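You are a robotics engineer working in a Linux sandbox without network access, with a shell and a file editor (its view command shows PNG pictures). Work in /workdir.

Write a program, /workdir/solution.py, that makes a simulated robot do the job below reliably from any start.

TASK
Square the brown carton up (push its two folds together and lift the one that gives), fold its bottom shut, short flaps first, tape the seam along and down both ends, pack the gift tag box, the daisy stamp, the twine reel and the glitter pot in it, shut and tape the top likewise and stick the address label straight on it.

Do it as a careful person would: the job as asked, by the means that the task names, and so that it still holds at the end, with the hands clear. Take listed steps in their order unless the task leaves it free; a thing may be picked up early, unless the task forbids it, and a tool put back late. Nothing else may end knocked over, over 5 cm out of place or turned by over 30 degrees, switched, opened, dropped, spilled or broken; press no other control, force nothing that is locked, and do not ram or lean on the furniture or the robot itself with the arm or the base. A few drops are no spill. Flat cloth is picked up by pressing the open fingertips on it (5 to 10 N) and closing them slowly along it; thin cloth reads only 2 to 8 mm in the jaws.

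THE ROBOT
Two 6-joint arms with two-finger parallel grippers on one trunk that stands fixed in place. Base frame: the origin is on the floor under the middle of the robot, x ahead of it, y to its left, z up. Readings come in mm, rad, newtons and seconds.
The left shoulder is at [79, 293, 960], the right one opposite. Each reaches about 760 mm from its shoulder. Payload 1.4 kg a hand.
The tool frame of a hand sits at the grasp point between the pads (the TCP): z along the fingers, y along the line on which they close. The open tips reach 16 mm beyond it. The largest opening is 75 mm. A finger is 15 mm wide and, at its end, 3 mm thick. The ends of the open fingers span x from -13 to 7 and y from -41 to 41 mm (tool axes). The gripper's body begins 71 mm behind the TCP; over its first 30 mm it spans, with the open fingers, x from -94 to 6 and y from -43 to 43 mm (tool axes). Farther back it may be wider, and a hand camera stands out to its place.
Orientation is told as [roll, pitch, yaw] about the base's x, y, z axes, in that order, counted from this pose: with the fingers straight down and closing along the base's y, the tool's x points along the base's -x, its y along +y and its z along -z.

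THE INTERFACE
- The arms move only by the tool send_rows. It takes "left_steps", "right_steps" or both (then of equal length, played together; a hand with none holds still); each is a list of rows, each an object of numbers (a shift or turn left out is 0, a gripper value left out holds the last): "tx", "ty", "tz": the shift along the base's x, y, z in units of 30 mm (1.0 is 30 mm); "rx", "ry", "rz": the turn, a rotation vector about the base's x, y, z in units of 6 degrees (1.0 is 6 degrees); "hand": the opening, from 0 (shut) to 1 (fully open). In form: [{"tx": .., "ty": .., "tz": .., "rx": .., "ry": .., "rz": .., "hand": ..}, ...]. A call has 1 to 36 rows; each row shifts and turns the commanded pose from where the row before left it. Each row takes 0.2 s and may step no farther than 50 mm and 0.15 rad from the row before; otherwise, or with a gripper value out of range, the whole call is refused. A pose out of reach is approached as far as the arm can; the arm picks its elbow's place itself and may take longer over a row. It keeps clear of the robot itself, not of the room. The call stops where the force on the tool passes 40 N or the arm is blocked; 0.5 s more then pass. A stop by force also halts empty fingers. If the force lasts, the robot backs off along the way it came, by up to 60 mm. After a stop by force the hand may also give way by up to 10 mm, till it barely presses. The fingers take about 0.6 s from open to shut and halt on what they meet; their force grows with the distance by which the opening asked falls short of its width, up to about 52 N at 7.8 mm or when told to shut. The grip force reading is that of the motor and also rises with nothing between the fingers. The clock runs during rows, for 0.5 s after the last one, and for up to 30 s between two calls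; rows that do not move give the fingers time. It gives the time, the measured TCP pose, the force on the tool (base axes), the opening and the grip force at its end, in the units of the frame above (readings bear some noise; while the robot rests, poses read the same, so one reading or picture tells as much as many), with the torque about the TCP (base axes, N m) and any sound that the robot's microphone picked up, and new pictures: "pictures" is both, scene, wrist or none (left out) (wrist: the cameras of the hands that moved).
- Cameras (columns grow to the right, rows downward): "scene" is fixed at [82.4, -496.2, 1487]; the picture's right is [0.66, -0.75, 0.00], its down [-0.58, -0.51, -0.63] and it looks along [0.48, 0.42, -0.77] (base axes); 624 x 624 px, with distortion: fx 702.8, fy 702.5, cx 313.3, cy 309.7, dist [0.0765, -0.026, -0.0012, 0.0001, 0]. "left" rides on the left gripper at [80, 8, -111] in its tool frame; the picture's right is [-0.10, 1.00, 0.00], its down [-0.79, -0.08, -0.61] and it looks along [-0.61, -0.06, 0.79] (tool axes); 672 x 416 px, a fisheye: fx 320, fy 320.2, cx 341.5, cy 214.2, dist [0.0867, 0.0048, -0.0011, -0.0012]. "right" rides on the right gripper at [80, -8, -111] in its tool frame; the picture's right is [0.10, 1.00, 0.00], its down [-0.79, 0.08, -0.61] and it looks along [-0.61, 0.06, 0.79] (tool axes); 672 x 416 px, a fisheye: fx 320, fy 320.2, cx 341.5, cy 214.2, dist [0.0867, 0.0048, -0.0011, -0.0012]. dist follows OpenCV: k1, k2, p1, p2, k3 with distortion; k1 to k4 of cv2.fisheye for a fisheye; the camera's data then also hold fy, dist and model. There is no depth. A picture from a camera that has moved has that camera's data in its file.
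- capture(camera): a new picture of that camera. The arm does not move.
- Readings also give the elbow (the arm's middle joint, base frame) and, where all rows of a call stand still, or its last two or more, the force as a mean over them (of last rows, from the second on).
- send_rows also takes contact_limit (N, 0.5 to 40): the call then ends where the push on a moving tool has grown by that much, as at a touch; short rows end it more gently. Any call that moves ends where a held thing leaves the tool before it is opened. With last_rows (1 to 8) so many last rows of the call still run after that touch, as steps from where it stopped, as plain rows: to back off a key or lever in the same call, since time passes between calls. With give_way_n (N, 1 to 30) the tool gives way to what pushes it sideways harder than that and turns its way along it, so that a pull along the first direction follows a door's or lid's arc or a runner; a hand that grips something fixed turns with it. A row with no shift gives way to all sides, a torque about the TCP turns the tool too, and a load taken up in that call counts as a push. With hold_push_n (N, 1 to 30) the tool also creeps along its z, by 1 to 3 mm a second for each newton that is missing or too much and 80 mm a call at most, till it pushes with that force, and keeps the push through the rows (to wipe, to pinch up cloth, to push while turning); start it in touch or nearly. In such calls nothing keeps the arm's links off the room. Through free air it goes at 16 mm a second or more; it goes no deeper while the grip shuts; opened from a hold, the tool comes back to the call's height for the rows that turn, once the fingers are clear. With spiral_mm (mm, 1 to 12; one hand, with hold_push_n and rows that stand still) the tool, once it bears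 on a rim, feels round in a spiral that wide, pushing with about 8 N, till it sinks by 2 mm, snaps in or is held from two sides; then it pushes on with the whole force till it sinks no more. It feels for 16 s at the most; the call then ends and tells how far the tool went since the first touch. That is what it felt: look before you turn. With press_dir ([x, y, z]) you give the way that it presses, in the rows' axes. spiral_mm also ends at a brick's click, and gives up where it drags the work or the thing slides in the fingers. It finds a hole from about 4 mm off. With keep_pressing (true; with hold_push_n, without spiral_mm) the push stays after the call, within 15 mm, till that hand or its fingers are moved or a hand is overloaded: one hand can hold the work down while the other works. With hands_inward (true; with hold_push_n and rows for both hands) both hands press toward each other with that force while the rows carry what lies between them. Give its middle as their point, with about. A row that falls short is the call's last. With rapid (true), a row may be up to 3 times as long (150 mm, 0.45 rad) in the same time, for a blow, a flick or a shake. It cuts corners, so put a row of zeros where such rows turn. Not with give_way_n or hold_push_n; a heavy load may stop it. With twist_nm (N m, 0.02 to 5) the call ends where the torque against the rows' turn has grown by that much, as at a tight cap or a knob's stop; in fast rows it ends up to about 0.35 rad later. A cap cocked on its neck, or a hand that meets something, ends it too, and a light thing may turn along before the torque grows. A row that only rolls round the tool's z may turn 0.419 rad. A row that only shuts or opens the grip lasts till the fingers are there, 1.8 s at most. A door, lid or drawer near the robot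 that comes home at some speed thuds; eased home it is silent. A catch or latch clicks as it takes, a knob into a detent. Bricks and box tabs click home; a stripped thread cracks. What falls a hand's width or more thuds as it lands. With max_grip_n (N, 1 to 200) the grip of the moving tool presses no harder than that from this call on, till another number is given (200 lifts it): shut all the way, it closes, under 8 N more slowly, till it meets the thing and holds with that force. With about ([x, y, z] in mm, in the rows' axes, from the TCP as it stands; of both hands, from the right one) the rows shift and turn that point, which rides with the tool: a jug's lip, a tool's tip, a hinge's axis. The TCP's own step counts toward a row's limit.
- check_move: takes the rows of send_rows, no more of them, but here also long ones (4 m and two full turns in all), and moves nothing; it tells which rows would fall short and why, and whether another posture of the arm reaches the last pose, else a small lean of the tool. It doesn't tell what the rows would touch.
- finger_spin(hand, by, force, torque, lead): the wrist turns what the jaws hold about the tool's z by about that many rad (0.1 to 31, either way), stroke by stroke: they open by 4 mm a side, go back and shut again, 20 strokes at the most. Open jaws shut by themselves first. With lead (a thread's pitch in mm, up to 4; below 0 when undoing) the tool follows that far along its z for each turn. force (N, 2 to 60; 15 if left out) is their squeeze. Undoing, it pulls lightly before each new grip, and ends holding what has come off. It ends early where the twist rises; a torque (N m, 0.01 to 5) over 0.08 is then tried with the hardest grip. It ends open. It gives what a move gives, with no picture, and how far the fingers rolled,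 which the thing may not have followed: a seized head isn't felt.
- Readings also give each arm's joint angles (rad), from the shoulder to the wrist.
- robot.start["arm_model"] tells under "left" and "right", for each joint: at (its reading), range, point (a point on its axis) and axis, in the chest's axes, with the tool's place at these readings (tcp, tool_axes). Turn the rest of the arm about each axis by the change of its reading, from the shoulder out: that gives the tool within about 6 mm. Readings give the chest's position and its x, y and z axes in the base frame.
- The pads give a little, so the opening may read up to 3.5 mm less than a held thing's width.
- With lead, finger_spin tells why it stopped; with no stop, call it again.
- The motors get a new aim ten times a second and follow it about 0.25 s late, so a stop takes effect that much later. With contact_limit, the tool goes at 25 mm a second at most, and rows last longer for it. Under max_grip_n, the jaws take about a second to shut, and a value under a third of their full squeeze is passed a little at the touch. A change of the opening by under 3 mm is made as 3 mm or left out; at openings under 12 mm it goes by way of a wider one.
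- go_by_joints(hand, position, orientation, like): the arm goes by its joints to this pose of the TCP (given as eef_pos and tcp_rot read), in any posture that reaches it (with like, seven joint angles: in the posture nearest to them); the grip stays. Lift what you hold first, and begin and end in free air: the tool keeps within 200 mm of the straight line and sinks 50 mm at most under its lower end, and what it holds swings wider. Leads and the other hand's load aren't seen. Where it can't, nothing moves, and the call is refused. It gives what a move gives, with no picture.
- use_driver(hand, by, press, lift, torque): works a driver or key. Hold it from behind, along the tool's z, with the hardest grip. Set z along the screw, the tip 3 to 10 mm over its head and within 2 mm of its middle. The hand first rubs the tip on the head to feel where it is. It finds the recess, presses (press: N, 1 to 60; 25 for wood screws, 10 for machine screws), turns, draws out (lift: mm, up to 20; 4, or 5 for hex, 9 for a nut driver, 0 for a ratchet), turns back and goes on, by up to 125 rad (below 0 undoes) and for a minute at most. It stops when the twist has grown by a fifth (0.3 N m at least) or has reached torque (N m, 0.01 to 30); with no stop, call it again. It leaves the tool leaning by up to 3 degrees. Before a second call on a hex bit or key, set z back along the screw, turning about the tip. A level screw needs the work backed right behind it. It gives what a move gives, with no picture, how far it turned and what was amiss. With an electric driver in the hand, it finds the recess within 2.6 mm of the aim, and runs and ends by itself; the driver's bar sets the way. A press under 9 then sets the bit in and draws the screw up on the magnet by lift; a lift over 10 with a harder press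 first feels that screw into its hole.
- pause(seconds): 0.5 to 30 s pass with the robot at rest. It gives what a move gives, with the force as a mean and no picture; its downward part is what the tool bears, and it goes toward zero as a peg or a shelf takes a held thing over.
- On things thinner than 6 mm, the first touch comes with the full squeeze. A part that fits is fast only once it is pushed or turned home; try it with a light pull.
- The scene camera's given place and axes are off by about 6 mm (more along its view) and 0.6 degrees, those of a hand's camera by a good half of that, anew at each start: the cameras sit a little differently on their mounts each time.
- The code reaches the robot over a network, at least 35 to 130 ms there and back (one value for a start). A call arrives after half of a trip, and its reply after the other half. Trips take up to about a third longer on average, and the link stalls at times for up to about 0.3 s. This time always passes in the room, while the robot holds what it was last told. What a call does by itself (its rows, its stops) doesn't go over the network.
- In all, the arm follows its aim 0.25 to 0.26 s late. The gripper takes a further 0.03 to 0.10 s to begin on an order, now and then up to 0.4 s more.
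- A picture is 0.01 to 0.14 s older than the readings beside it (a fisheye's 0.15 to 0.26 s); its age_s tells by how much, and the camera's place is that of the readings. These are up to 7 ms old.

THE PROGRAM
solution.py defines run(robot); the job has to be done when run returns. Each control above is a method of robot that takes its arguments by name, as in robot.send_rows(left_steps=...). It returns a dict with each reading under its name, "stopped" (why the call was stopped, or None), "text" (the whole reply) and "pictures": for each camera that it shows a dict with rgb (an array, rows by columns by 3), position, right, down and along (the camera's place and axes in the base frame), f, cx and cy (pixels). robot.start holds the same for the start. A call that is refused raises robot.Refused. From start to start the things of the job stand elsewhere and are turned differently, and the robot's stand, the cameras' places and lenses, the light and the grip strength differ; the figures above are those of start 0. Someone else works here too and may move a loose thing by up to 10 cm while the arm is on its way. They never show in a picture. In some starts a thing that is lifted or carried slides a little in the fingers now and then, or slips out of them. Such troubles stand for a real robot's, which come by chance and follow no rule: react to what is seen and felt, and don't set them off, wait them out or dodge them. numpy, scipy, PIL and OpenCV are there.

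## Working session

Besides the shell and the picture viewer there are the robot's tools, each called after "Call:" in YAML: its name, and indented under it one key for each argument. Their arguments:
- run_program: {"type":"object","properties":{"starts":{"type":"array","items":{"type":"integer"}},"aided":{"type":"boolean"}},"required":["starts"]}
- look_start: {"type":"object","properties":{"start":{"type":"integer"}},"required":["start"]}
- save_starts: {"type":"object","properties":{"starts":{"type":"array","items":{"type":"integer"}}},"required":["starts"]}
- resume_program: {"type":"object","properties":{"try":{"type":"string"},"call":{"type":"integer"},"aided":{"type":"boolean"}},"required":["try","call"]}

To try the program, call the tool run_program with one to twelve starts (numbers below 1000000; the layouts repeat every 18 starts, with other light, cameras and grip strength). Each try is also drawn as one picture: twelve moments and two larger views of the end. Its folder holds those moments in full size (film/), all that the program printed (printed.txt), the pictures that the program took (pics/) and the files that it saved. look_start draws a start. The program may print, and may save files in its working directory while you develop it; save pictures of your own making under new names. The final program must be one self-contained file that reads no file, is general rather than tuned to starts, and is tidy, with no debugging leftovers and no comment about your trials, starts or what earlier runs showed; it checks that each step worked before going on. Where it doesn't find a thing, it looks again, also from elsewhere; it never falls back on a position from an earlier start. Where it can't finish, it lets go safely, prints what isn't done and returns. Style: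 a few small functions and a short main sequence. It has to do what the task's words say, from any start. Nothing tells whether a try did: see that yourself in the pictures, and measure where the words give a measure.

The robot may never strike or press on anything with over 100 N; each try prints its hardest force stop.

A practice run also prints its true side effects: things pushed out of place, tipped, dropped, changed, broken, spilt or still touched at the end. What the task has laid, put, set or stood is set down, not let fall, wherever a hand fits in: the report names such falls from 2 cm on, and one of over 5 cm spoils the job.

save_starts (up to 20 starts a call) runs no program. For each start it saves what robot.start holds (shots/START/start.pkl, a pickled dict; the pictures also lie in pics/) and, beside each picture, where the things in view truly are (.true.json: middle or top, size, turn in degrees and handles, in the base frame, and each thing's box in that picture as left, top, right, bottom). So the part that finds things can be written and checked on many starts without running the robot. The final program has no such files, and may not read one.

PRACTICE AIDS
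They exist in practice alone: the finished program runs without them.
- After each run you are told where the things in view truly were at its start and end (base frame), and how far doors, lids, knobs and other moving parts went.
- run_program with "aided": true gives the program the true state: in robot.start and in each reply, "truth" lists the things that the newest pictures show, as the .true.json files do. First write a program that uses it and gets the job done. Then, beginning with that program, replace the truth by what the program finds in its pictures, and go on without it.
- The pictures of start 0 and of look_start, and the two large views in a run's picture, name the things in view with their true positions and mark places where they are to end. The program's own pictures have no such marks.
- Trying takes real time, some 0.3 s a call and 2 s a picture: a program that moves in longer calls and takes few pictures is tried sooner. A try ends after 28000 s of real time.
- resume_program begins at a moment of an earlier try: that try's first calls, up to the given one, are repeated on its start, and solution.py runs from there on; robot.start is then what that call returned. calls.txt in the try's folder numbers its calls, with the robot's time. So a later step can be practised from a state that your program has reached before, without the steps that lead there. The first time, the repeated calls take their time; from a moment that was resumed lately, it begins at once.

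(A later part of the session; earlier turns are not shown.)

```bash
cd /workdir && cat src/f_b_see.py src/e_find.py
```

```text
# ---------------------------------------------------------------- seeing the carton

def hidden(eye, points, blocks):
    """Whether the line from the eye to each point passes through a block."""
    found = np.zeros(len(points), bool)
    for T, half in blocks:
        start = apply(T, eye)
        ends = (np.stack([-half, half])[:, None] - start) / (apply(T, points) - start + 1e-9)
        found |= ends.min(0).max(1) < np.minimum(ends.max(0).min(1), 1)
    return found


def outline(view, blocks):
    """Points on the visible rims of blocks: each one's block, its place in that block, the way out of it, and whether only the room lies beyond."""
    eye, marks = view.T[:3, 3], []
    for k, (T, half) in enumerate(blocks):
        for axis, signs in itertools.product(np.nonzero(half > 10)[0], ((1, 1), (1, -1), (-1, 1), (-1, -1))):
            corner = np.insert(signs, axis, 0)
            if (corner * apply(T, eye) > half).sum() == 1:
                for local in corner * half + np.arange(4 - half[axis], half[axis] - 3, 7)[:, None] * np.eye(3)[axis]:
                    out = unit(np.cross(T[axis, :3], apply(inv(T), local) - eye))
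                    marks.append((k, local, out * np.sign(out @ (corner @ T[:3, :3]))))
    owners, places, outs = map(np.array, zip(*marks))
    points = on_blocks(blocks, owners, places)
    seen = ~hidden(eye, points + 0.3 * outs + 3 * unit(eye - points), blocks)
    return owners[seen], places[seen], outs[seen], ~hidden(eye, 2 * (points + 2.5 * outs) - eye, blocks)[seen]


def on_blocks(blocks, owners, places):
    frames = inv(np.array([T for T, _ in blocks], float))[owners]
    return np.einsum("nij,nj->ni", frames[:, :3, :3], places) + frames[:, :3, 3]


def varied(carton, x):
    """The carton shifted by x[0:2], turned by x[2], sheared by x[3] and with its upper flaps bent by x[4:8]."""
    middle = carton.T[:3, 3]
    slant = (turn(Z, carton.shear + x[3]) - turn(Z, carton.shear)) @ X * (HALF[0] - BOARD / 2)
    other = carton.moved(pose(middle + (*x[:2], 0), turn(Z, x[2])) @ pose(-middle) @ carton.T @ pose(slant), carton.shear + x[3])
    for (kind, side), more in zip(PANELS, x[4:]):
        other.folds[kind, side, 1] += more
    return other


def search_carton(view, carton, reach, turns, shear):
    """The carton with this shear, at that place nearby where its outline lies on edges and parts brown from the rest best."""
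    kind = cv2.blur((2 * tan(view) - 1) * view.clear, (3, 3))
    tones = tones_of(view)
    edges = cv2.blur(np.minimum(np.linalg.norm(cv2.morphologyEx(tones, cv2.MORPH_GRADIENT, np.ones((3, 3))), axis=2) / 0.3, 1), (5, 5)) * view.clear
    shifts = vec(*itertools.product(*[np.arange(-reach, reach + 1, max(reach / 22, 6))] * 2, [0]))
    options = []
    for turned in turns:
        blocks = varied(carton, (0, 0, turned, shear - carton.shear)).blocks()
        owners, places, outs, outer = outline(view, blocks)
        points, outs = on_blocks(blocks, owners, places)[outer][::2] + shifts[:, None], outs[outer][::2]
        scores = (view.sample(kind, points - 5 * outs) - view.sample(kind, points + 5 * outs) + view.sample(edges, points)).mean(1)
        scores -= np.linalg.norm(shifts, axis=1) / 1000 + abs(turned) / 300
        options.append((scores.max(), (*shifts[scores.argmax(), :2], turned, shear - carton.shear)))
    return varied(carton, max(options)[1])


def find_edges(view, tones, carton, reach):
    """For the points of the outline that no arm hides: their blocks, places, ways out, the strongest edge near each, its weight, and which are outer ones."""
    blocks = carton.blocks()
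    owners, places, outs, outer = outline(view, blocks)
    points, across = on_blocks(blocks, owners, places), np.arange(-reach - 1.5, reach + 1.6, 0.5)
    along = unit(np.cross(outs, points - view.T[:3, 3]))[:, None, None] * vec(-3, -1, 1, 3)[:, None]
    patch = points[:, None, None] + outs[:, None, None] * across[:, None, None] + along
    colours = view.sample(tones, patch).mean(2)
    steps = np.linalg.norm(colours[:, 6:] - colours[:, :-6], axis=2)
    top = (steps * (1 - 0.5 * (across[3:-3] / reach) ** 2)).argmax(1)
    weights = np.clip(steps[np.arange(len(top)), top] / 0.3, 0, 1) * (top > 0) * (top < steps.shape[1] - 1)
    seen = view.sample(view.clear, patch).min((1, 2)) > 0.5
    return [part[seen] for part in (owners, places, outs, points + across[3:-3][top, None] * outs, weights, outer)]


def tones_of(view):
    """Brightness and two colour differences, in which an edge counts the same in light and in shade."""
    r, g, b = np.log(cv2.split(cv2.GaussianBlur(view.rgb.astype(np.float32), (0, 0), 0.7) + 12))
    return np.dstack([0.2 * (r + g + b), r - g, (r + g) / 2 - b])


def fit_carton(view, carton):
    """Fits the carton to the edges in a picture. Returns it, and how much of its outline was found and how much was missed."""
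    x, tones = np.zeros(8), tones_of(view)
    spread = vec(20, 20, 10, 4 if carton.stands() else 0.01 + 0.5 * (carton.shear > -80), *[6 if carton.folds[kind, side, 1] < 70 else 0.01 for kind, side in PANELS])
    for reach in (9, 7, 5, 3, 3):
        owners, places, outs, found, weights, outer = find_edges(view, tones, varied(carton, x), reach)

        def misses(x):
            return np.r_[weights * (0.6 + 0.4 * outer) * ((on_blocks(varied(carton, x).blocks(), owners, places) - found) * outs).sum(1), 2 * x / spread]

        fit = least_squares(misses, x, lambda x: np.column_stack([misses(x + 0.2 * e) for e in np.eye(8)]) / 0.2 - misses(x)[:, None] / 0.2,
                            loss="soft_l1", f_scale=0.7, x_scale=spread, max_nfev=6)
        x = fit.x
    good = (np.abs(fit.fun[:-8]) < 1.5 * weights) & (weights > 0.25)
    return varied(carton, x), good[outer].sum(), (~good)[outer].sum()


def flap_angle(view, carton, kind, side):
    """The angle of an upper flap at which the carton's edges show best."""
    tones, options = tones_of(view), []
    for angle in range(-12, 136 if kind == "short" else int(carton.folds[kind, side, 1]) + 3, 3):
        trial = carton.moved()
        trial.folds[kind, side, 1] = angle
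        options.append(((find_edges(view, tones, trial, 2.5)[4] - 0.3).sum() - abs(angle - carton.folds[kind, side, 1]) / 15, angle))
    return max(options)[1]


def tape_shown(view, carton):
    """How much of the shut seams shows tape, less how much of them shows none: 1 for a whole seam."""
    seams = vec(*itertools.product((-10, 10), range(-95, 96, 10), (1, -1)))
    points = apply(carton.T, seams * (1, 1, TOP + 2))
    shown = vec(*[carton.folds["long", 1, end] == 90 for end in seams[:, 2]]) * ~hidden(view.T[:3, 3], points, carton.blocks())
    return 2 * np.mean(shown * view.sample((2 * np.float32(coloured(view, (15, 45), (0.62, 1))) - 1) * view.clear, points[None]))


def sight_carton(view, carton, shears=None, others=(), widths=2):
    """The carton as a picture shows it, sought first where it was and then ever farther, also as one of the others. None, if it does not show well."""
    fits, guesses = [], [(carton, shear) for shear in shears or [carton.shear]]
    guesses += [(other, shear) for other in others for shear in (UNSQUARED if other.shear < -20 else [other.shear])]
    for reach, turns, doubt in ((18, (-6, 0, 6), 0), (114, range(-36, 37, 6), 25), (220, range(-72, 73, 9), 35))[:widths]:
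        fits += [(*fit_carton(view, search_carton(view, guess, reach, turns, shear)), doubt, guess) for guess, shear in guesses if doubt or guess is carton]
        fitted, found, missed, _, guess = max(fits, key=lambda fit: fit[1] - fit[2] - fit[3] - 2 * abs(fit[0].shear - fit[4].shear)
                                              + (75 * tape_shown(view, fit[0]) if others else 0))
        note("  fit", reach, [(round(f[0].shear), *f[1:3]) for f in fits])
        if found > 50 + 4 * missed:
            break
    return guess.moved(fitted.T, fitted.shear) if found > 45 + 1.4 * missed else None


def locate(rig, shears=()):
    """Measures where the carton is, and how the flaps stand that have been worked on. If an arm is in the way, the free hands go aside first."""
    if rig.robot is None:
        return
    for aside in (False, True):
        rig.rest(*[arm for arm in rig.arms if aside and arm.taken_at is None])
        view = rig.look()
        seen = sight_carton(view, rig.carton, shears or [rig.carton.shear + more for more in (0, -15, 15)[:1 + 2 * aside]], rig.or_else, 2 + aside)
        if seen and (aside or view.sample(view.clear, apply(seen.T, HALF * vec(*itertools.product((-1, 0, 1), repeat=3)))[None]).mean() > 0.6 + 0.2 * bool(rig.unsure)):
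            break
    rig.expect(seen, "the carton is not to be seen as it should stand")
    for kind, side in rig.unsure:
        seen.folds[kind, side, 1] = flap_angle(view, seen, kind, side)
    rig.or_else, rig.unsure = [], []
    located(rig, view, seen)
    vars(rig.carton).update(vars(seen))


def glance(rig):
    """Measures the carton without moving an arm, if enough of it shows."""
    view = rig.robot and rig.look()
    seen = view and sight_carton(view, rig.carton)
    if seen:
        located(rig, view, seen)
        vars(rig.carton).update(vars(seen))


def approach(rig, plans, within_mm=2):
    """Takes hands to the first poses of their plans, and makes sure that the carton has not been moved meanwhile."""
    first, *others = plans
    rig.rest(*[arm for arm in others if room_left(first, first.joints(plans[first][0])[0], arm_blocks(arm)) < 25])
    for arm, plan in plans.items():
        rig.travel(arm, plan[0], within=within_mm)
    seen = rig.robot and sight_carton(rig.look(), rig.carton)
    note("approach", seen and gap(seen.T, rig.carton.T))
    rig.expect(not seen or within(seen.T, rig.carton.T, 12, 6), "the carton was moved")


# ---------------------------------------------------------------- finding things by their colours and shapes

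def box(x0, x1, y0, y1):
    return vec([x0, y0], [x1, y0], [x1, y1], [x0, y1])


def disc(radius, at=(0, 0)):
    return at + radius * turn(Z, np.arange(0, 360, 10))[:, :2, 0]


def coloured(view, hues=(0, 360), saturations=(0, 1), values=(0, 1), gaps=1):
    """The pixels of a colour, with gaps of so many pixels closed."""
    h, s, v = hsv(view.rgb)
    mask = ((h - hues[0]) % 360 <= hues[1] - hues[0]) & (s >= saturations[0]) & (s <= saturations[1]) & (v >= values[0]) & (v <= values[1])
    return cv2.morphologyEx(np.uint8(mask), cv2.MORPH_CLOSE, cv2.getStructuringElement(cv2.MORPH_ELLIPSE, (int(gaps) | 1,) * 2)) > 0


def darker(view, reach):
    """The pixels that are much darker than most within so many pixels."""
    light = view.rgb.max(2)
    return light < 0.75 * cv2.medianBlur(light, 2 * int(reach / 2) + 3)


def layers_of(name, view, scale):
    """A thing as layers from the bottom up, each (the pixels of its colour if it has one, bottom, top, outline). Scale is in pixels a mm."""
    if name == "gun":
        blue, orange = coloured(view, (195, 290), (0.1, 1), (0.12, 1)), coloured(view, (12, 45), (0.55, 1), (0.25, 1))
        return [(blue, 14, 14, box(-153, -20, -28, -4)), (orange, -24, 24, disc(54, (37, 12))), (blue, 27, 27, disc(37, (37, 12)))]
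    if name == "feeder":
        return [(coloured(view, saturations=(0, 0.5), values=(0, 0.4)), -70, -5, box(-30, 82, -55, 55)), *layers_of("label", view, scale)]
    if name == "label":
        return [(coloured(view, saturations=(0, 0.2), values=(0.55, 1), gaps=12 * scale), 0, 0, box(-57, 57, -38, 38))]
    if name == "tray":
        return [(tan(view) + green(view) == 0, 6, 6, box(-90, 90, -90, 90))]
    if name == "gift tag box":
        return [(coloured(view, (165, 200), (0.22, 1), (0.12, 1), 16 * scale), 0, 28, box(-35, 35, -22.5, 22.5))]
    if name == "daisy stamp":
        return [(coloured(view, (15, 55), (0.2, 0.7), (0.36, 1)), 4, 25, box(-25, 25, -18, 18)), (coloured(view, (-60, 90), values=(0, 0.38)), 25, 25, disc(12))]
    if name == "twine reel":
        return [(coloured(view, (-25, 14), (0.45, 1), (0.1, 1)), 2, 32, disc(18.5)), (None, 33, 34, disc(22)), (darker(view, 20 * scale), 34, 34, disc(4.8))]
    return [(coloured(view, (30, 60), (0.62, 1), (0.2, 1)), 0, 23, disc(19)), (coloured(view, (0, 360), (0, 0.25), (0, 0.4), 9 * scale), 23, 34, disc(20))]


def stamps_of(parts, size, rim):
    """Patterns for layers, each given as polygons and hiding those after it: positive inside it, negative on a rim around it."""
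    ring, drawn, stamps = cv2.getStructuringElement(cv2.MORPH_ELLIPSE, (2 * rim + 1,) * 2), np.zeros((size, size), np.uint8), []
    for polygons in parts:
        above = drawn.copy()
        for polygon in polygons:
            cv2.fillPoly(drawn, [np.int32(16 * polygon)], 1, shift=4)
        shape = np.float32(drawn - above)
        inner, outer = shape - 0.7 * cv2.erode(shape, ring), cv2.dilate(shape, ring) - shape
        stamps.append((inner / (inner.sum() + 1) - outer / (outer.sum() + 1)) * np.sqrt(inner.sum()))
    return stamps


def match(view, name, guess, reach, angles, step, rim=8):
    """The pose near a guess in which a thing fits a picture best, and how well it fits where it is not hidden: 1 is perfect."""
    eye = apply(inv(guess), view.T[:3, 3])
    layers = layers_of(name, view, view.focal[0] / np.linalg.norm(eye))[::-1]
    level = layers[0][2]
    slices = [[eye[:2] + (outline @ turn(Z, angle)[:2, :2].T - eye[:2]) * ((eye[2] - level) / (eye[2] - np.linspace(bottom, top, 12)))[:, None, None]
               for _, bottom, top, outline in layers] for angle in angles]
    size = int((max(np.abs(part).max() for parts in slices for part in parts) + rim) / step) + 1
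    span = step * np.arange(-size - int(reach / step), size + int(reach / step) + 1)
    telling = [k for k, layer in enumerate(layers) if layer[0] is not None]
    charts = np.array([view.rectify((2 * layers[k][0].astype(np.float32) - 1) * view.clear, guess @ pose(level * Z), span, span) for k in telling])
    stamps = np.array([stamps_of([part / step + size for part in parts], 2 * size + 1, int(rim / step)) for parts in slices])[:, telling]
    scores = np.array([sum(cv2.matchTemplate(*pair, cv2.TM_CCORR) for pair in zip(charts, each)) / np.abs(each).sum() for each in stamps])
    scores -= np.abs(angles)[:, None, None] / 3000
    top = np.unravel_index(scores.argmax(), scores.shape)
    nearby = tuple(slice(max(i - 3, 0), i + 4) for i in top)
    k, row, column = np.array(ndimage.center_of_mass(np.maximum(scores[nearby] - scores[top] + 0.02, 0))) + [part.start for part in nearby]
    products = stamps[top[0]] * charts[:, top[1]:top[1] + 2 * size + 1, top[2]:top[2] + 2 * size + 1]
    shown = np.abs(products[-1]).sum() >= 0.25 * np.abs(stamps[top[0], -1]).sum()
    place = guess @ flat_pose(span[size] + step * column, span[size] + step * row, np.interp(k, range(len(angles)), angles), 0)
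    return place, shown * products.sum() / max(np.abs(products).sum(), 0.6 * np.abs(stamps[top[0]]).sum())


def spot(view, name, guess, reach=150):
    """Searches a picture for a thing, first widely and then finely. If it fits badly, the picture is tried lighter and darker."""
    widest, fits = {"twine reel": 0, "glitter pot": 0, "gift tag box": 90, "daisy stamp": 90}.get(name, 40), []
    for gain in (1, 1.55, 0.75):
        shown = copy.copy(view)
        shown.tint(gain)
        place, _ = match(shown, name, guess, reach, np.arange(-widest, widest + 1, 5), 2)
        fits.append(match(shown, "label" if name == "feeder" else name, place, 8, np.arange(-6, 7) if widest else [0], 0.8))
        if fits[-1][1] > 0.62:
            break
    return max(fits, key=lambda fit: fit[1])


def find_leaflet(view, mat):
    """The frame of the leaning leaflet, at its lower edge."""
    xs, ys = np.arange(90, 300, 2.0), np.arange(-120, 160, 5.0)
    white = view.rectify(coloured(view, saturations=(0, 0.22), values=(0.4, 1)).astype(np.float32), mat, xs, ys)
    edge = xs[np.argmax(cv2.blur(white, (5, 1)) > 0.7, axis=1)] - 3
    slope, place = stats.siegelslopes(edge, ys)
    return mat @ flat_pose(place, 0, -np.degrees(np.arctan(slope)), 0) @ pose(-10 * X, turn(Y, 42))


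def find(rig, name, arm=None, reach=150):
    """Looks for a thing near where it was thought to be, with the scene camera or a hand's. Tells whether it was seen."""
    if rig.robot is None:
        return True
    view = rig.look(arm)
    place, score = spot(view, name, rig.places[name], reach)
    noted(rig, name, view, place, score)
    seen = score > (0.38 if within(place, rig.places[name], 22, 10) else 0.48)
    if seen:
        rig.places[name] = place
    return seen


def reach_for(rig, arm, name, way_to, opening):
    """Brings the open hand over a thing, looks from there and follows it if it has been moved. Returns the way down to it."""
    rig.grip({arm: opening})
    for again in range(4):
        place = rig.places[name]
        way = way_to(place)
        rig.travel(arm, way[0], within=2)
        high = apply(way[0], (80, 0, -111))[2] > TABLE + 120
        if not (high and find(rig, name, arm, 110) or find(rig, name) or again):
            rig.rest(arm)
            seek(rig, name)
        elif within(place, rig.places[name], 10, 8):
            return rig.places[name] @ inv(place) @ way
    raise Trouble(f"the {name} does not stay in one place")


def set_free(rig, arm, opening, away):
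    """Opens the hand on a thing that it has set down, notes its place and draws back."""
    name, place = arm.load, arm.goal @ inv(arm.grip)
    arm.unload()
    rig.go({arm: [arm.goal]})
    rig.grip({arm: opening}, max_grip_n=200)
    rig.move({arm: away}, speed=15, within=6)
    rig.places[name] = flat_pose(*place[:2, 3], heading(place), TABLE + (29 if name == "gun" else 2))


def put_back(rig, arm):
    """Sets the thing in a hand down where it was taken."""
    rig.travel(arm, above(arm, arm.taken_at, 30), speed=25)
    rig.move({arm: arm.taken_at}, speed=6)
    set_free(rig, arm, min(arm.width / 75 + 0.35, 1), above(arm, arm.taken_at, 50))
```

```bash
cd /workdir && cat src/h_pack.py src/i_label.py src/z_run.py dev/harness.py dev/d1.py dev/t97.py build.sh dev/bg.sh dev/ed.py
```

```text
# ---------------------------------------------------------------- the goods

# Name: width, height, whether it is round, and its place on the carton's floor.
GOODS = {"gift tag box": (45, 28, False, (41, 26)), "daisy stamp": (36, 25, False, (-17, 34)),
         "twine reel": (44, 34, True, (-16, -35)), "glitter pot": (40, 34, True, (40, -37))}
PAD, FLOOR = vec(-3, 0, 7), -45.5


def item_grip(name, lean):
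    """The hand's pose on a thing, in the thing's frame, leaning so that the camera rises."""
    R = turn(Y, lean) @ DOWN
    return pose((GOODS[name][1] - 8) * Z - R @ PAD, R)


def wide_open(name):
    return (GOODS[name][0] + 24) / 75


def plan_stowing(rig, arm, name):
    """How to lean the hand on a thing, and its way down into the carton, which is hardly longer than the hand."""
    carton, (width, _, _, (x, y)) = rig.carton, GOODS[name]
    options = vec(*itertools.product(range(5, 31, 5), (90, -90), (-10, -5, 0, 5, 10), range(-12, 21, 4), (3, 7)))
    lean, side, yaw, tilt, drop = options.T[..., None]
    shares, heights = vec(0, 0.4, 1, 1, 1), vec(160, 110, 70, 35, 0) + drop + width / 2 * np.abs(np.sin(np.radians(tilt)))
    places = pose(vec(0, y, FLOOR) + x * shares[:, None] * X + heights[..., None] * Z, turn(Y, -tilt * shares - 8 * (1 - shares)) @ turn(Z, side + yaw))
    paths = carton.T @ places @ item_grip(name, lean)
    inside = [part for other, T in rig.packed.items() for part in blocks_of(other, carton.T @ T)]
    marks = rate(arm, paths, rig.fixtures(*carton.blocks(), *inside), (width + 4) / 75, touching=False)
    at_once = np.isin(lean[:, 0], [each for each in range(5, 31, 5) if plan_pick(rig, arm, name, rig.places[name], each)[1] > 1])
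    k = np.argmax(np.where(marks > 0, marks - drop[:, 0] / 12 + at_once, marks - 9))
    note("stow", name, options[k])
    return lean[k, 0], rig.adopt(arm, 0, marks[k] + 1, paths[k])


def grips_on(name, place, lean):
    """All ways down to a grip on a thing that stands in this place."""
    grips = place @ pose(R=turn(Z, np.arange(0, 360, 15 if GOODS[name][2] else 180))) @ item_grip(name, np.reshape(lean, (-1, 1)))
    return pose(vec(50, 0)[:, None] * Z) @ grips.reshape(-1, 1, 4, 4)


def plan_pick(rig, arm, name, place, lean):
    return best(arm, grips_on(name, place, lean), rig.fixtures(*rig.carton.blocks(), but=[name]), wide_open(name))


def pick(rig, arm, name, lean):
    way = reach_for(rig, arm, name, lambda place: rig.adopt(arm, *plan_pick(rig, arm, name, place, lean)), wide_open(name))
    rig.move({arm: way[1]}, speed=12, within=1.5)
    rig.grip({arm: 0}, rows=7, max_grip_n=20)
    note("width", name, arm.width)
    rig.expect(abs(arm.width + 1 - GOODS[name][0]) < 4, f"the fingers missed the {name}")
    arm.load, arm.grip, arm.taken_at, arm.held = name, inv(rig.places.pop(name)) @ way[1], way[1], vec([*PAD[:2], 14, 30])
    rig.move({arm: way[0]}, speed=12)


def carry(rig, arm, way):
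    """Takes the thing in a hand to the start of a way, and down it."""
    rig.travel(arm, way[0], speed=30, within=2)
    for T in way[1:]:
        rig.move({arm: T}, speed=10, within=2)
    rig.expect(abs(arm.width + 1 - GOODS[arm.load][0]) < 4, f"the {arm.load} has slipped")


def pass_on(rig, arm, name, lean):
    """The hand that gets at a thing best sets it down on the mat where this one can take it with this lean."""
    leans, room = vec(-30, -15, 0, 15, 30, 45), rig.fixtures(*rig.carton.blocks(), but=[name])
    firsts = {each: vec(*[plan_pick(rig, each, name, rig.places[name], slant)[1] for slant in leans]) for each in rig.arms}
    giver = max(rig.arms, key=lambda each: firsts[each].max())
    spots = np.array([rig.mat @ flat_pose(x, y, yaw, 0) for x in range(-165, 61, 25) for y in range(-185, 191, 25) for yaw in range(0, 360, 30)])
    spots = spots[(distances(spots[:, :3, 3] + 15 * Z, rig.fixtures(*rig.carton.blocks(), but=[name, "table"])) > 55)
                  & (np.linalg.norm(spots[:, :3, 3] - giver.base, axis=1) < 680)]
    takes = rate(arm, np.array([grips_on(name, spot, lean)[0] for spot in spots]), room, wide_open(name))
    takes = takes.reshape(-1, 2, 6).max(1).repeat(2, 0).ravel()
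    lays = pose(vec(50, 2)[:, None] * Z) @ (spots @ item_grip(name, leans[:, None]))[:, :, None]
    marks = np.minimum(np.minimum(rate(giver, lays.reshape(-1, 2, 4, 4), room, wide_open(name)).reshape(len(leans), -1), takes), firsts[giver][:, None] - np.abs(leans)[:, None] / 100)
    i, j = np.unravel_index(marks.argmax(), marks.shape)
    way = rig.adopt(giver, 0, marks[i, j], lays[i, j])
    rig.rest(rig.other(giver))
    pick(rig, giver, name, leans[i])
    carry(rig, giver, way)
    set_free(rig, giver, wide_open(name), way[0])


def pack(rig, arm, name):
    lean, way = plan_stowing(rig, arm, name)
    if plan_pick(rig, arm, name, rig.places[name], lean)[1] < 0.5:
        pass_on(rig, arm, name, lean)
    rig.rest(rig.other(arm))
    pick(rig, arm, name, lean)
    carry(rig, arm, way)
    snap(rig, "down")
    arm.unload()
    rig.grip({arm: (GOODS[name][0] + 7) / 75}, max_grip_n=200)
    rig.packed[name] = pose((*GOODS[name][3], FLOOR), turn(Z, 90))
    rig.go({arm: way[-2::-1]}, speed=12)


# ---------------------------------------------------------------- the label

LABEL, PINCHED = vec(57, 38), 13
LABEL_PLACE = pose((31, 0, TOP), turn(Z, -90))


def label_ways(frames, tips, dips):
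    """Paths of the fingertips through points of a label's frames, jaws above and below it, and what each costs."""
    options = vec(*itertools.product(dips, (0, -15, 15), (1, -1)))
    axes = np.array([turn(Y, dip) @ turn(Z, yaw) @ facing(X, side * Y) for dip, yaw, side in options])
    return frames @ tip_at(tips, axes[:, None]), options[:, 0] / 6 + np.abs(options[:, 1]) / 8


def plan_label(rig):
    """The left hand's way to peel the label off its feeder, and its way to lay it on the far half of the top, far end first."""
    arm, end = rig.left, (PINCHED - LABEL[0]) * X
    things = rig.fixtures(*rig.carton.blocks(), but=["label"])
    arc = LABEL[0] * X + turn(Y, vec(50, 50, 35, 20, 10, 3, 3)) @ (end - (LABEL[0] - 2) * X) + vec([0, 0, 20], *[[0, 0, 0]] * 5, [-45, 0, 12])
    takes = label_ways(rig.places["feeder"], end + vec([-35, 0, 0], [0, 0, 0], [-5, 0, 35], [-15, 0, 90]), range(10, 56, 5))
    lays = label_ways(rig.carton.T @ LABEL_PLACE, arc, range(25, 66, 5))
    pairs = [[best(arm, paths[k::6], things, opening, costs[k::6]) for (paths, costs), opening in ((takes, 0.35), (lays, 0.1))] for k in range(6)]
    return [rig.adopt(arm, *plan) for plan in max(pairs, key=lambda pair: pair[0][0] + pair[1][0])]


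def lay_label(rig):
    left = rig.left
    rig.grip({left: 0.35})
    for _ in range(3):
        place = rig.places["label"] = rig.places["feeder"]
        take, lay = plan_label(rig)
        rig.travel(left, take[0], within=1.5)
        if not find(rig, "feeder") or within(place, rig.places["feeder"], 5, 4):
            break
    snap(rig, "label", left)
    rig.move({left: take[1]}, speed=8, within=1.5)
    rig.grip({left: 0}, rows=6)
    note("label width", left.width)
    del rig.places["label"]
    rig.go({left: take[2:]}, speed=6)
    left.held = vec([0, 0, 50, 40], [0, 0, 90, 45])
    rig.travel(left, lay[0], speed=25, within=2)
    left.unload()
    snap(rig, "over")
    rig.go({left: lay[1:-1]}, speed=6)
    press_top(rig, rig.right, vec([LABEL_PLACE[0, 3], -10, 0]), 8, arm_blocks(left))
    rig.grip({left: 0.12})
    rig.move({left: lay[-1]}, speed=5)
    for arm in rig.arms:
        lift_off(rig, arm)


def smooth_down(rig, place):
    """Presses the fingertips on the label all over, place by place."""
    spots = vec(*[(x * (1 if y else -1), y, 0) for y in (-26, 0, 26) for x in np.linspace(48, -48, 7)])
    paths = touch(apply(place, spots), Z, STEEP[:, None])[0]
    arm, plan = rig.either({arm: best(arm, paths, rig.around(arm), 0, 8 * STEEP[:, 2, 2]) for arm in rig.arms})
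    rig.grip({arm: 0})
    rig.travel(arm, pose(12 * Z) @ plan[0], within=2)
    rig.go({arm: [goal for T in plan for goal in (pose(9 * Z) @ T, pose(9 * Z) @ T, T, *[(T, -9 * Z)] * 3, T, pose(9 * Z) @ T)]}, speed=20)
    lift_off(rig, arm)


def run(robot):
    rig = Rig(robot)
    for k, (_, step) in enumerate(STEPS):
        if not persist(rig, step):
            print("Not done:", ", ".join(words for words, _ in STEPS[k:]) + ".")
            if rig.homes and step is not return_gun:
                persist(rig, return_gun, 1)
            return
    print("The carton is packed, taped and labelled.")


# ---- development harness
import pickle, json, os, time, traceback, sys, types, base64
np.set_printoptions(precision=1, suppress=True, linewidth=200)
MOD = sys.modules['job'] = types.ModuleType('job')
for _n, _c in list(globals().items()):
    if isinstance(_c, type) and _c.__module__ == __name__:
        _c.__module__ = 'job'; setattr(MOD, _n, _c)
class Counted:
    def __init__(self, robot, n=0):
        self._r, self.n, self.start, self.Refused, self.last, self.t = robot, n, robot.start, robot.Refused, robot.start, 0
    def __getattr__(self, name):
        f = getattr(self._r, name)
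        def g(**kw):
            self.n += 1
            r = f(**kw)
            self.last = r; self.t = r.get('t', self.t)
            with open('trace.txt', 'a') as o:
                o.write(f"{self.n} t={self.t} {name} {[(k, len(v) if 'steps' in k else v) for k, v in kw.items()]} {where()} stopped={r.get('stopped')} " + ' '.join(f"{s[0].upper()} {r.get(s+'_eef_pos')} F{r.get(s+'_wrist_force')} w{r.get(s+'_gripper_width')}" for s in ('left', 'right') if s+'_steps' in kw) + ' ' + ' | '.join(l for l in r['text'].split('\n') if not any(l.startswith(w) for w in ('t:', 'left_', 'right_', 'chest', 'left joints allow', 'right joints allow', 'taken'))) + '\n')
            if 'truth' in r:
                with open('truth.pkl', 'ab') as o: pickle.dump((self.n, self.t, r['truth']), o)
            return r
        return g
def where():
    f, names = sys._getframe(2), []
    while f and f.f_code.co_name not in ('persist', 'run'):
        if f.f_code.co_name not in ('play', 'follow', 'go', 'g', 'note', '<lambda>', '<dictcomp>', '<listcomp>', 'adopt', 'choose', 'either'): names.append(f.f_code.co_name)
        f = f.f_back
    return '/'.join(names[::-1])
ROBOT, DEPTH, T0 = [None], [0], time.time()
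def note(*a):
    if DEPTH[0] and a[0] != 'rehearsed': return
    if a and isinstance(a[0], str) and a[0] in ('plan', 'STOPPED'): a = (*a, where())
    with open('log.txt', 'a') as o:
        print(f'[{ROBOT[0].n}]', *a, file=o)
_rehearsed = rehearsed
def rehearsed(*a, **k):
    DEPTH[0] += 1
    try: return _rehearsed(*a, **k)
    finally: DEPTH[0] -= 1
def real(f):
    def g(rig, *a, **k):
        if rig.robot is not None:
            try: return f(rig, *a, **k)
            except Exception: note('HOOK FAILED', traceback.format_exc())
    return g
_take = Rig.take
def take(rig, reply):
    _take(rig, reply)
    try:
        for a in rig.arms:
            t = a.load and {t['name']: t for t in reply.get('truth', [])}.get(TRUE.get(a.load, a.load))
            if t:
                with open('held.pkl', 'ab') as o: pickle.dump((rig.robot.n, a.load, a.now(), a.grip, a.width, t), o)
    except Exception: pass
Rig.take = take
def checkpoint(rig, name):
    r, rig.robot = rig.robot, None
    reply, rig.reply = rig.reply, None
    pickle.dump((r.n, rig), open(f'ck_{name}.pkl', 'wb'))
    rig.robot, rig.reply = r, reply
    note('CHECKPOINT', name, 't', r.t, 'real %.0f cpu %.0f' % (time.time() - T0, time.process_time()))
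def begin(robot):
    if not CK:
        ROBOT[0] = Counted(robot)
        return Rig(ROBOT[0])
    n, rig = pickle.loads(base64.b64decode(CK))
    rig.robot = ROBOT[0] = Counted(robot, n)
    fresh = Rig(ROBOT[0])
    for k, v in vars(fresh).items(): vars(rig).setdefault(k, v)
    for a in rig.arms:
        for k, v in vars(fresh.left).items(): vars(a).setdefault(k, v)
    rig.take(rig.robot.pause(seconds=0.5))
    return rig
def things(rig):
    return {t['name'].replace('brown carton ', ''): t for t in rig.robot.last.get('truth', [])}
def angles_of(T):
    return ' '.join(f"{''.join(w[0] for w in n.split()[:2])}{t['now']:.0f}" for n, t in sorted(T.items(), key=lambda i: i[0].split()[1:]) if 'now' in t and abs(t['now']) > 2 and n not in ('right wall', 'back wall'))
def keep(rig, view, name, **more):
    d = dict(vars(view)); d['rgb'] = cv2.imencode('.png', view.rgb[..., ::-1])[1]; d['clear'] = cv2.imencode('.png', np.uint8(view.clear * 255))[1]
    pickle.dump(dict(view=d, truth=things(rig), carton=rig.carton, places=rig.places, arms={a.side: (a.now(), a.q, a.width) for a in rig.arms}, **more), open(f'v_{rig.robot.n:04d}_{name}.pkl', 'wb'))
@real
def snap(rig, name, arm=None):
    if SNAPS or name == 'trouble':
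        keep(rig, rig.look(arm), name)
    brief(rig, name)
@real
def brief(rig, *more):
    T = things(rig); c = T.get('brown carton')
    note('   ', *([vec(*c['centre']), c['yaw'], c['tilt']] if c else []), angles_of(T), *more)
@real
def gunlog(rig):
    R = rig.right; G = inv(rig.carton.T) @ R.now() @ inv(R.grip)
    brief(rig, 'roller', apply(G, ROLLER), 'th %.0f' % (np.degrees(np.arctan2(G[2, 0], G[1, 0])) % 360), 'F', R.force, rig.sounds[-60:].replace('heard:', ''))
TRUE = {'gun': 'blue tape gun', 'feeder': 'address label', 'label': 'address label', 'tray': 'picking tray'}
@real
def noted(rig, name, view, place, score):
    t = things(rig).get(TRUE.get(name, name))
    keep(rig, view, 'find_' + name.split()[-1], thing=name, place=place, score=score)
    note('find', name, 'hand' if view.fisheye else 'scene', 'score %.2f' % score, 'moved', gap(rig.places[name], place), *(['err', place[:2, 3] - t['centre'][:2], '%.1f' % wrap(heading(place) - t['yaw'], 90)] if t else []))
@real
def located(rig, view, seen):
    T = things(rig); c = T.get('brown carton')
    keep(rig, view, 'carton', seen=seen)
    errs = []
    if c:
        errs = ['err', min([seen.wall('long', s)[:3, 3] - c['centre'] for s in (1, -1)], key=np.linalg.norm), '%.1f' % wrap(np.degrees(np.arctan2(seen.T[1, 1], seen.T[0, 1])) - c['yaw'], 180), 'tilt', c['tilt']]
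    note('located', seen.T[:3, 3], 'shear %.1f' % seen.shear, 'moved', gap(rig.carton.T, seen.T), *errs, 'flaps', vec(*[seen.folds[k, s, 1] for k, s in PANELS]), angles_of(T))
@real
def troubled(rig, trouble):
    note('TROUBLE', trouble, '/'.join(f.name for f in traceback.extract_tb(trouble.__traceback__)))
    snap(rig, 'trouble')
    rig.troubles = vars(rig).get('troubles', 0) + 1
    if rig.troubles > MOST_TROUBLES: raise SystemExit
def drive(robot):
    rig = begin(robot)
    try:
        for k, (words, step) in enumerate(STEPS):
            if vars(rig).get('stage', 0) <= k <= STOP:
                rig.stage = k
                checkpoint(rig, str(k)); note('=====', words)
                if not persist(rig, step):
                    note('GAVE UP', words); print('GAVE UP', k, words); return
                rig.stage = k + 1
        checkpoint(rig, str(rig.stage)); note('ALL DONE'); print('done up to', rig.stage)
    except SystemExit: print('exit at', rig.stage)
    except Exception:
        note('CRASH', traceback.format_exc()); print('CRASH', rig.stage, traceback.format_exc()[-300:])
run, STOP, SNAPS, MOST_TROUBLES = drive, 99, True, 4
from dry import *
def job(rig,s):
    first,last=int(os.environ.get('FROM',2)),int(os.environ.get('TO',99))
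    if first>2: vars(rig).update(pickle.load(open(f'/tmp/dry_{s}_{first}.pkl','rb')))
    for k,(words,fn) in enumerate(STEPS):
        if first<=k<=last:
            pickle.dump(vars(rig),open(f'/tmp/dry_{s}_{k}.pkl','wb'))
            LOG.append(f'|{k}{fn.__name__}');t=time.time()
            if VERB[0]: print('  ',words)
            fn(rig)
            LOG.append(fmt(inv(rig.mat)@rig.places['gun'] if 'gun' in fn.__name__ else rig.carton.T)*(k in(4,6,7,9,10,11,12))+('t%.0f'%(time.time()-t))*(time.time()-t>20))
    pickle.dump(vars(rig),open(f'/tmp/dry_{s}_{last+1}.pkl','wb'))
main(job)
from dry import *
for s in map(int,sys.argv[1].split(',')):
  rig=setup(13); vars(rig).update(pickle.load(open(f'/tmp/dry_13_11.pkl','rb')))
  o=setup(s); rig.mat=o.mat; rig.places={k:v for k,v in o.places.items() if k in rig.places}
  M=inv(rig.mat); c=rig.carton; z=c.T[2,3]
  rig.rest(*rig.arms)
  def mark(t,f):
    t.worst=99
    try: f(t); return '%5.1f       '%t.worst
    except Trouble as e: return '%5.0f@%-6s'%(t.worst,[x.name for x in traceback.extract_tb(e.__traceback__) if x.name not in('adopt','choose','either')][-1][:6])
  def taping(t):
    t.places.pop('gun'); t.right.goal=pose(t.right.base,turn(Z,t.right.bearing(t.carton.T[:3,3])-35))@pose((330,0,-40),DOWN); hold_gun(t.right,WORK_GRIP); tape(t)
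  for T in spots(rig, (455, -120), lambda place: rig.right.bearing(place) + 27, z - TABLE, count=7, rightmost=-30):
        def fresh(far=0,near=0,packed=True):
            t=trial(rig,-2.5); t.carton.T=T; t.packed=t.packed if packed else {}
            t.carton.folds['long',1,1],t.carton.folds['long',-1,1]=far,near
            return t
        print(s,fmt(M@T),'%.0f'%(heading(T)-rig.right.bearing(T[:3,3])),'bend near',mark(fresh(packed=0),lambda t:bend(t,'long',-1)),'far',mark(fresh(0,32,0),lambda t:bend(t,'long',1)),
          '| press00',mark(fresh(),press_long),'32',mark(fresh(32,32),press_long),'| tape',mark(fresh(52,52),taping),flush=True)
#!/bin/bash
# usage: build.sh experiment [checkpoint file]
cd /workdir; cat src/[a-y]*.py dev/harness.py $1 > solution.py
if [ -n "$2" ]; then echo "CK = '$(base64 -w0 $2)'" >> solution.py; grep "CHECKPOINT $(basename $2 .pkl | cut -c4-) " $(dirname $2)/log.txt; else echo "CK = ''" >> solution.py; fi
python3 -m py_compile solution.py
#!/bin/bash
# bg.sh out layouts... : dry runs one after another
out=$1; shift; : > $out
for s in "$@"; do FROM=${FROM:-2} OMP_NUM_THREADS=1 nice -n 15 python3 d1.py $s >> $out 2>&1; done
def sub(f,a,b,n=1):
    f='/workdir/src/'+f if '/' not in f else f
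    s=open(f).read(); assert s.count(a)==n,(f,a,s.count(a)); open(f,'w').write(s.replace(a,b))
def fn(f,name,new):
    "replace a top-level function or a method"
    import re
    f='/workdir/src/'+f; s=open(f).read()
    m=re.search(r'^( *)def %s\(.*?(?=\n+^\1(?:def |class |@)|\n+^[^\s]|\n*\Z)'%name,s,re.S|re.M); assert m,name
    open(f,'w').write(s[:m.start()]+new.strip('\n')+s[m.end():])
```

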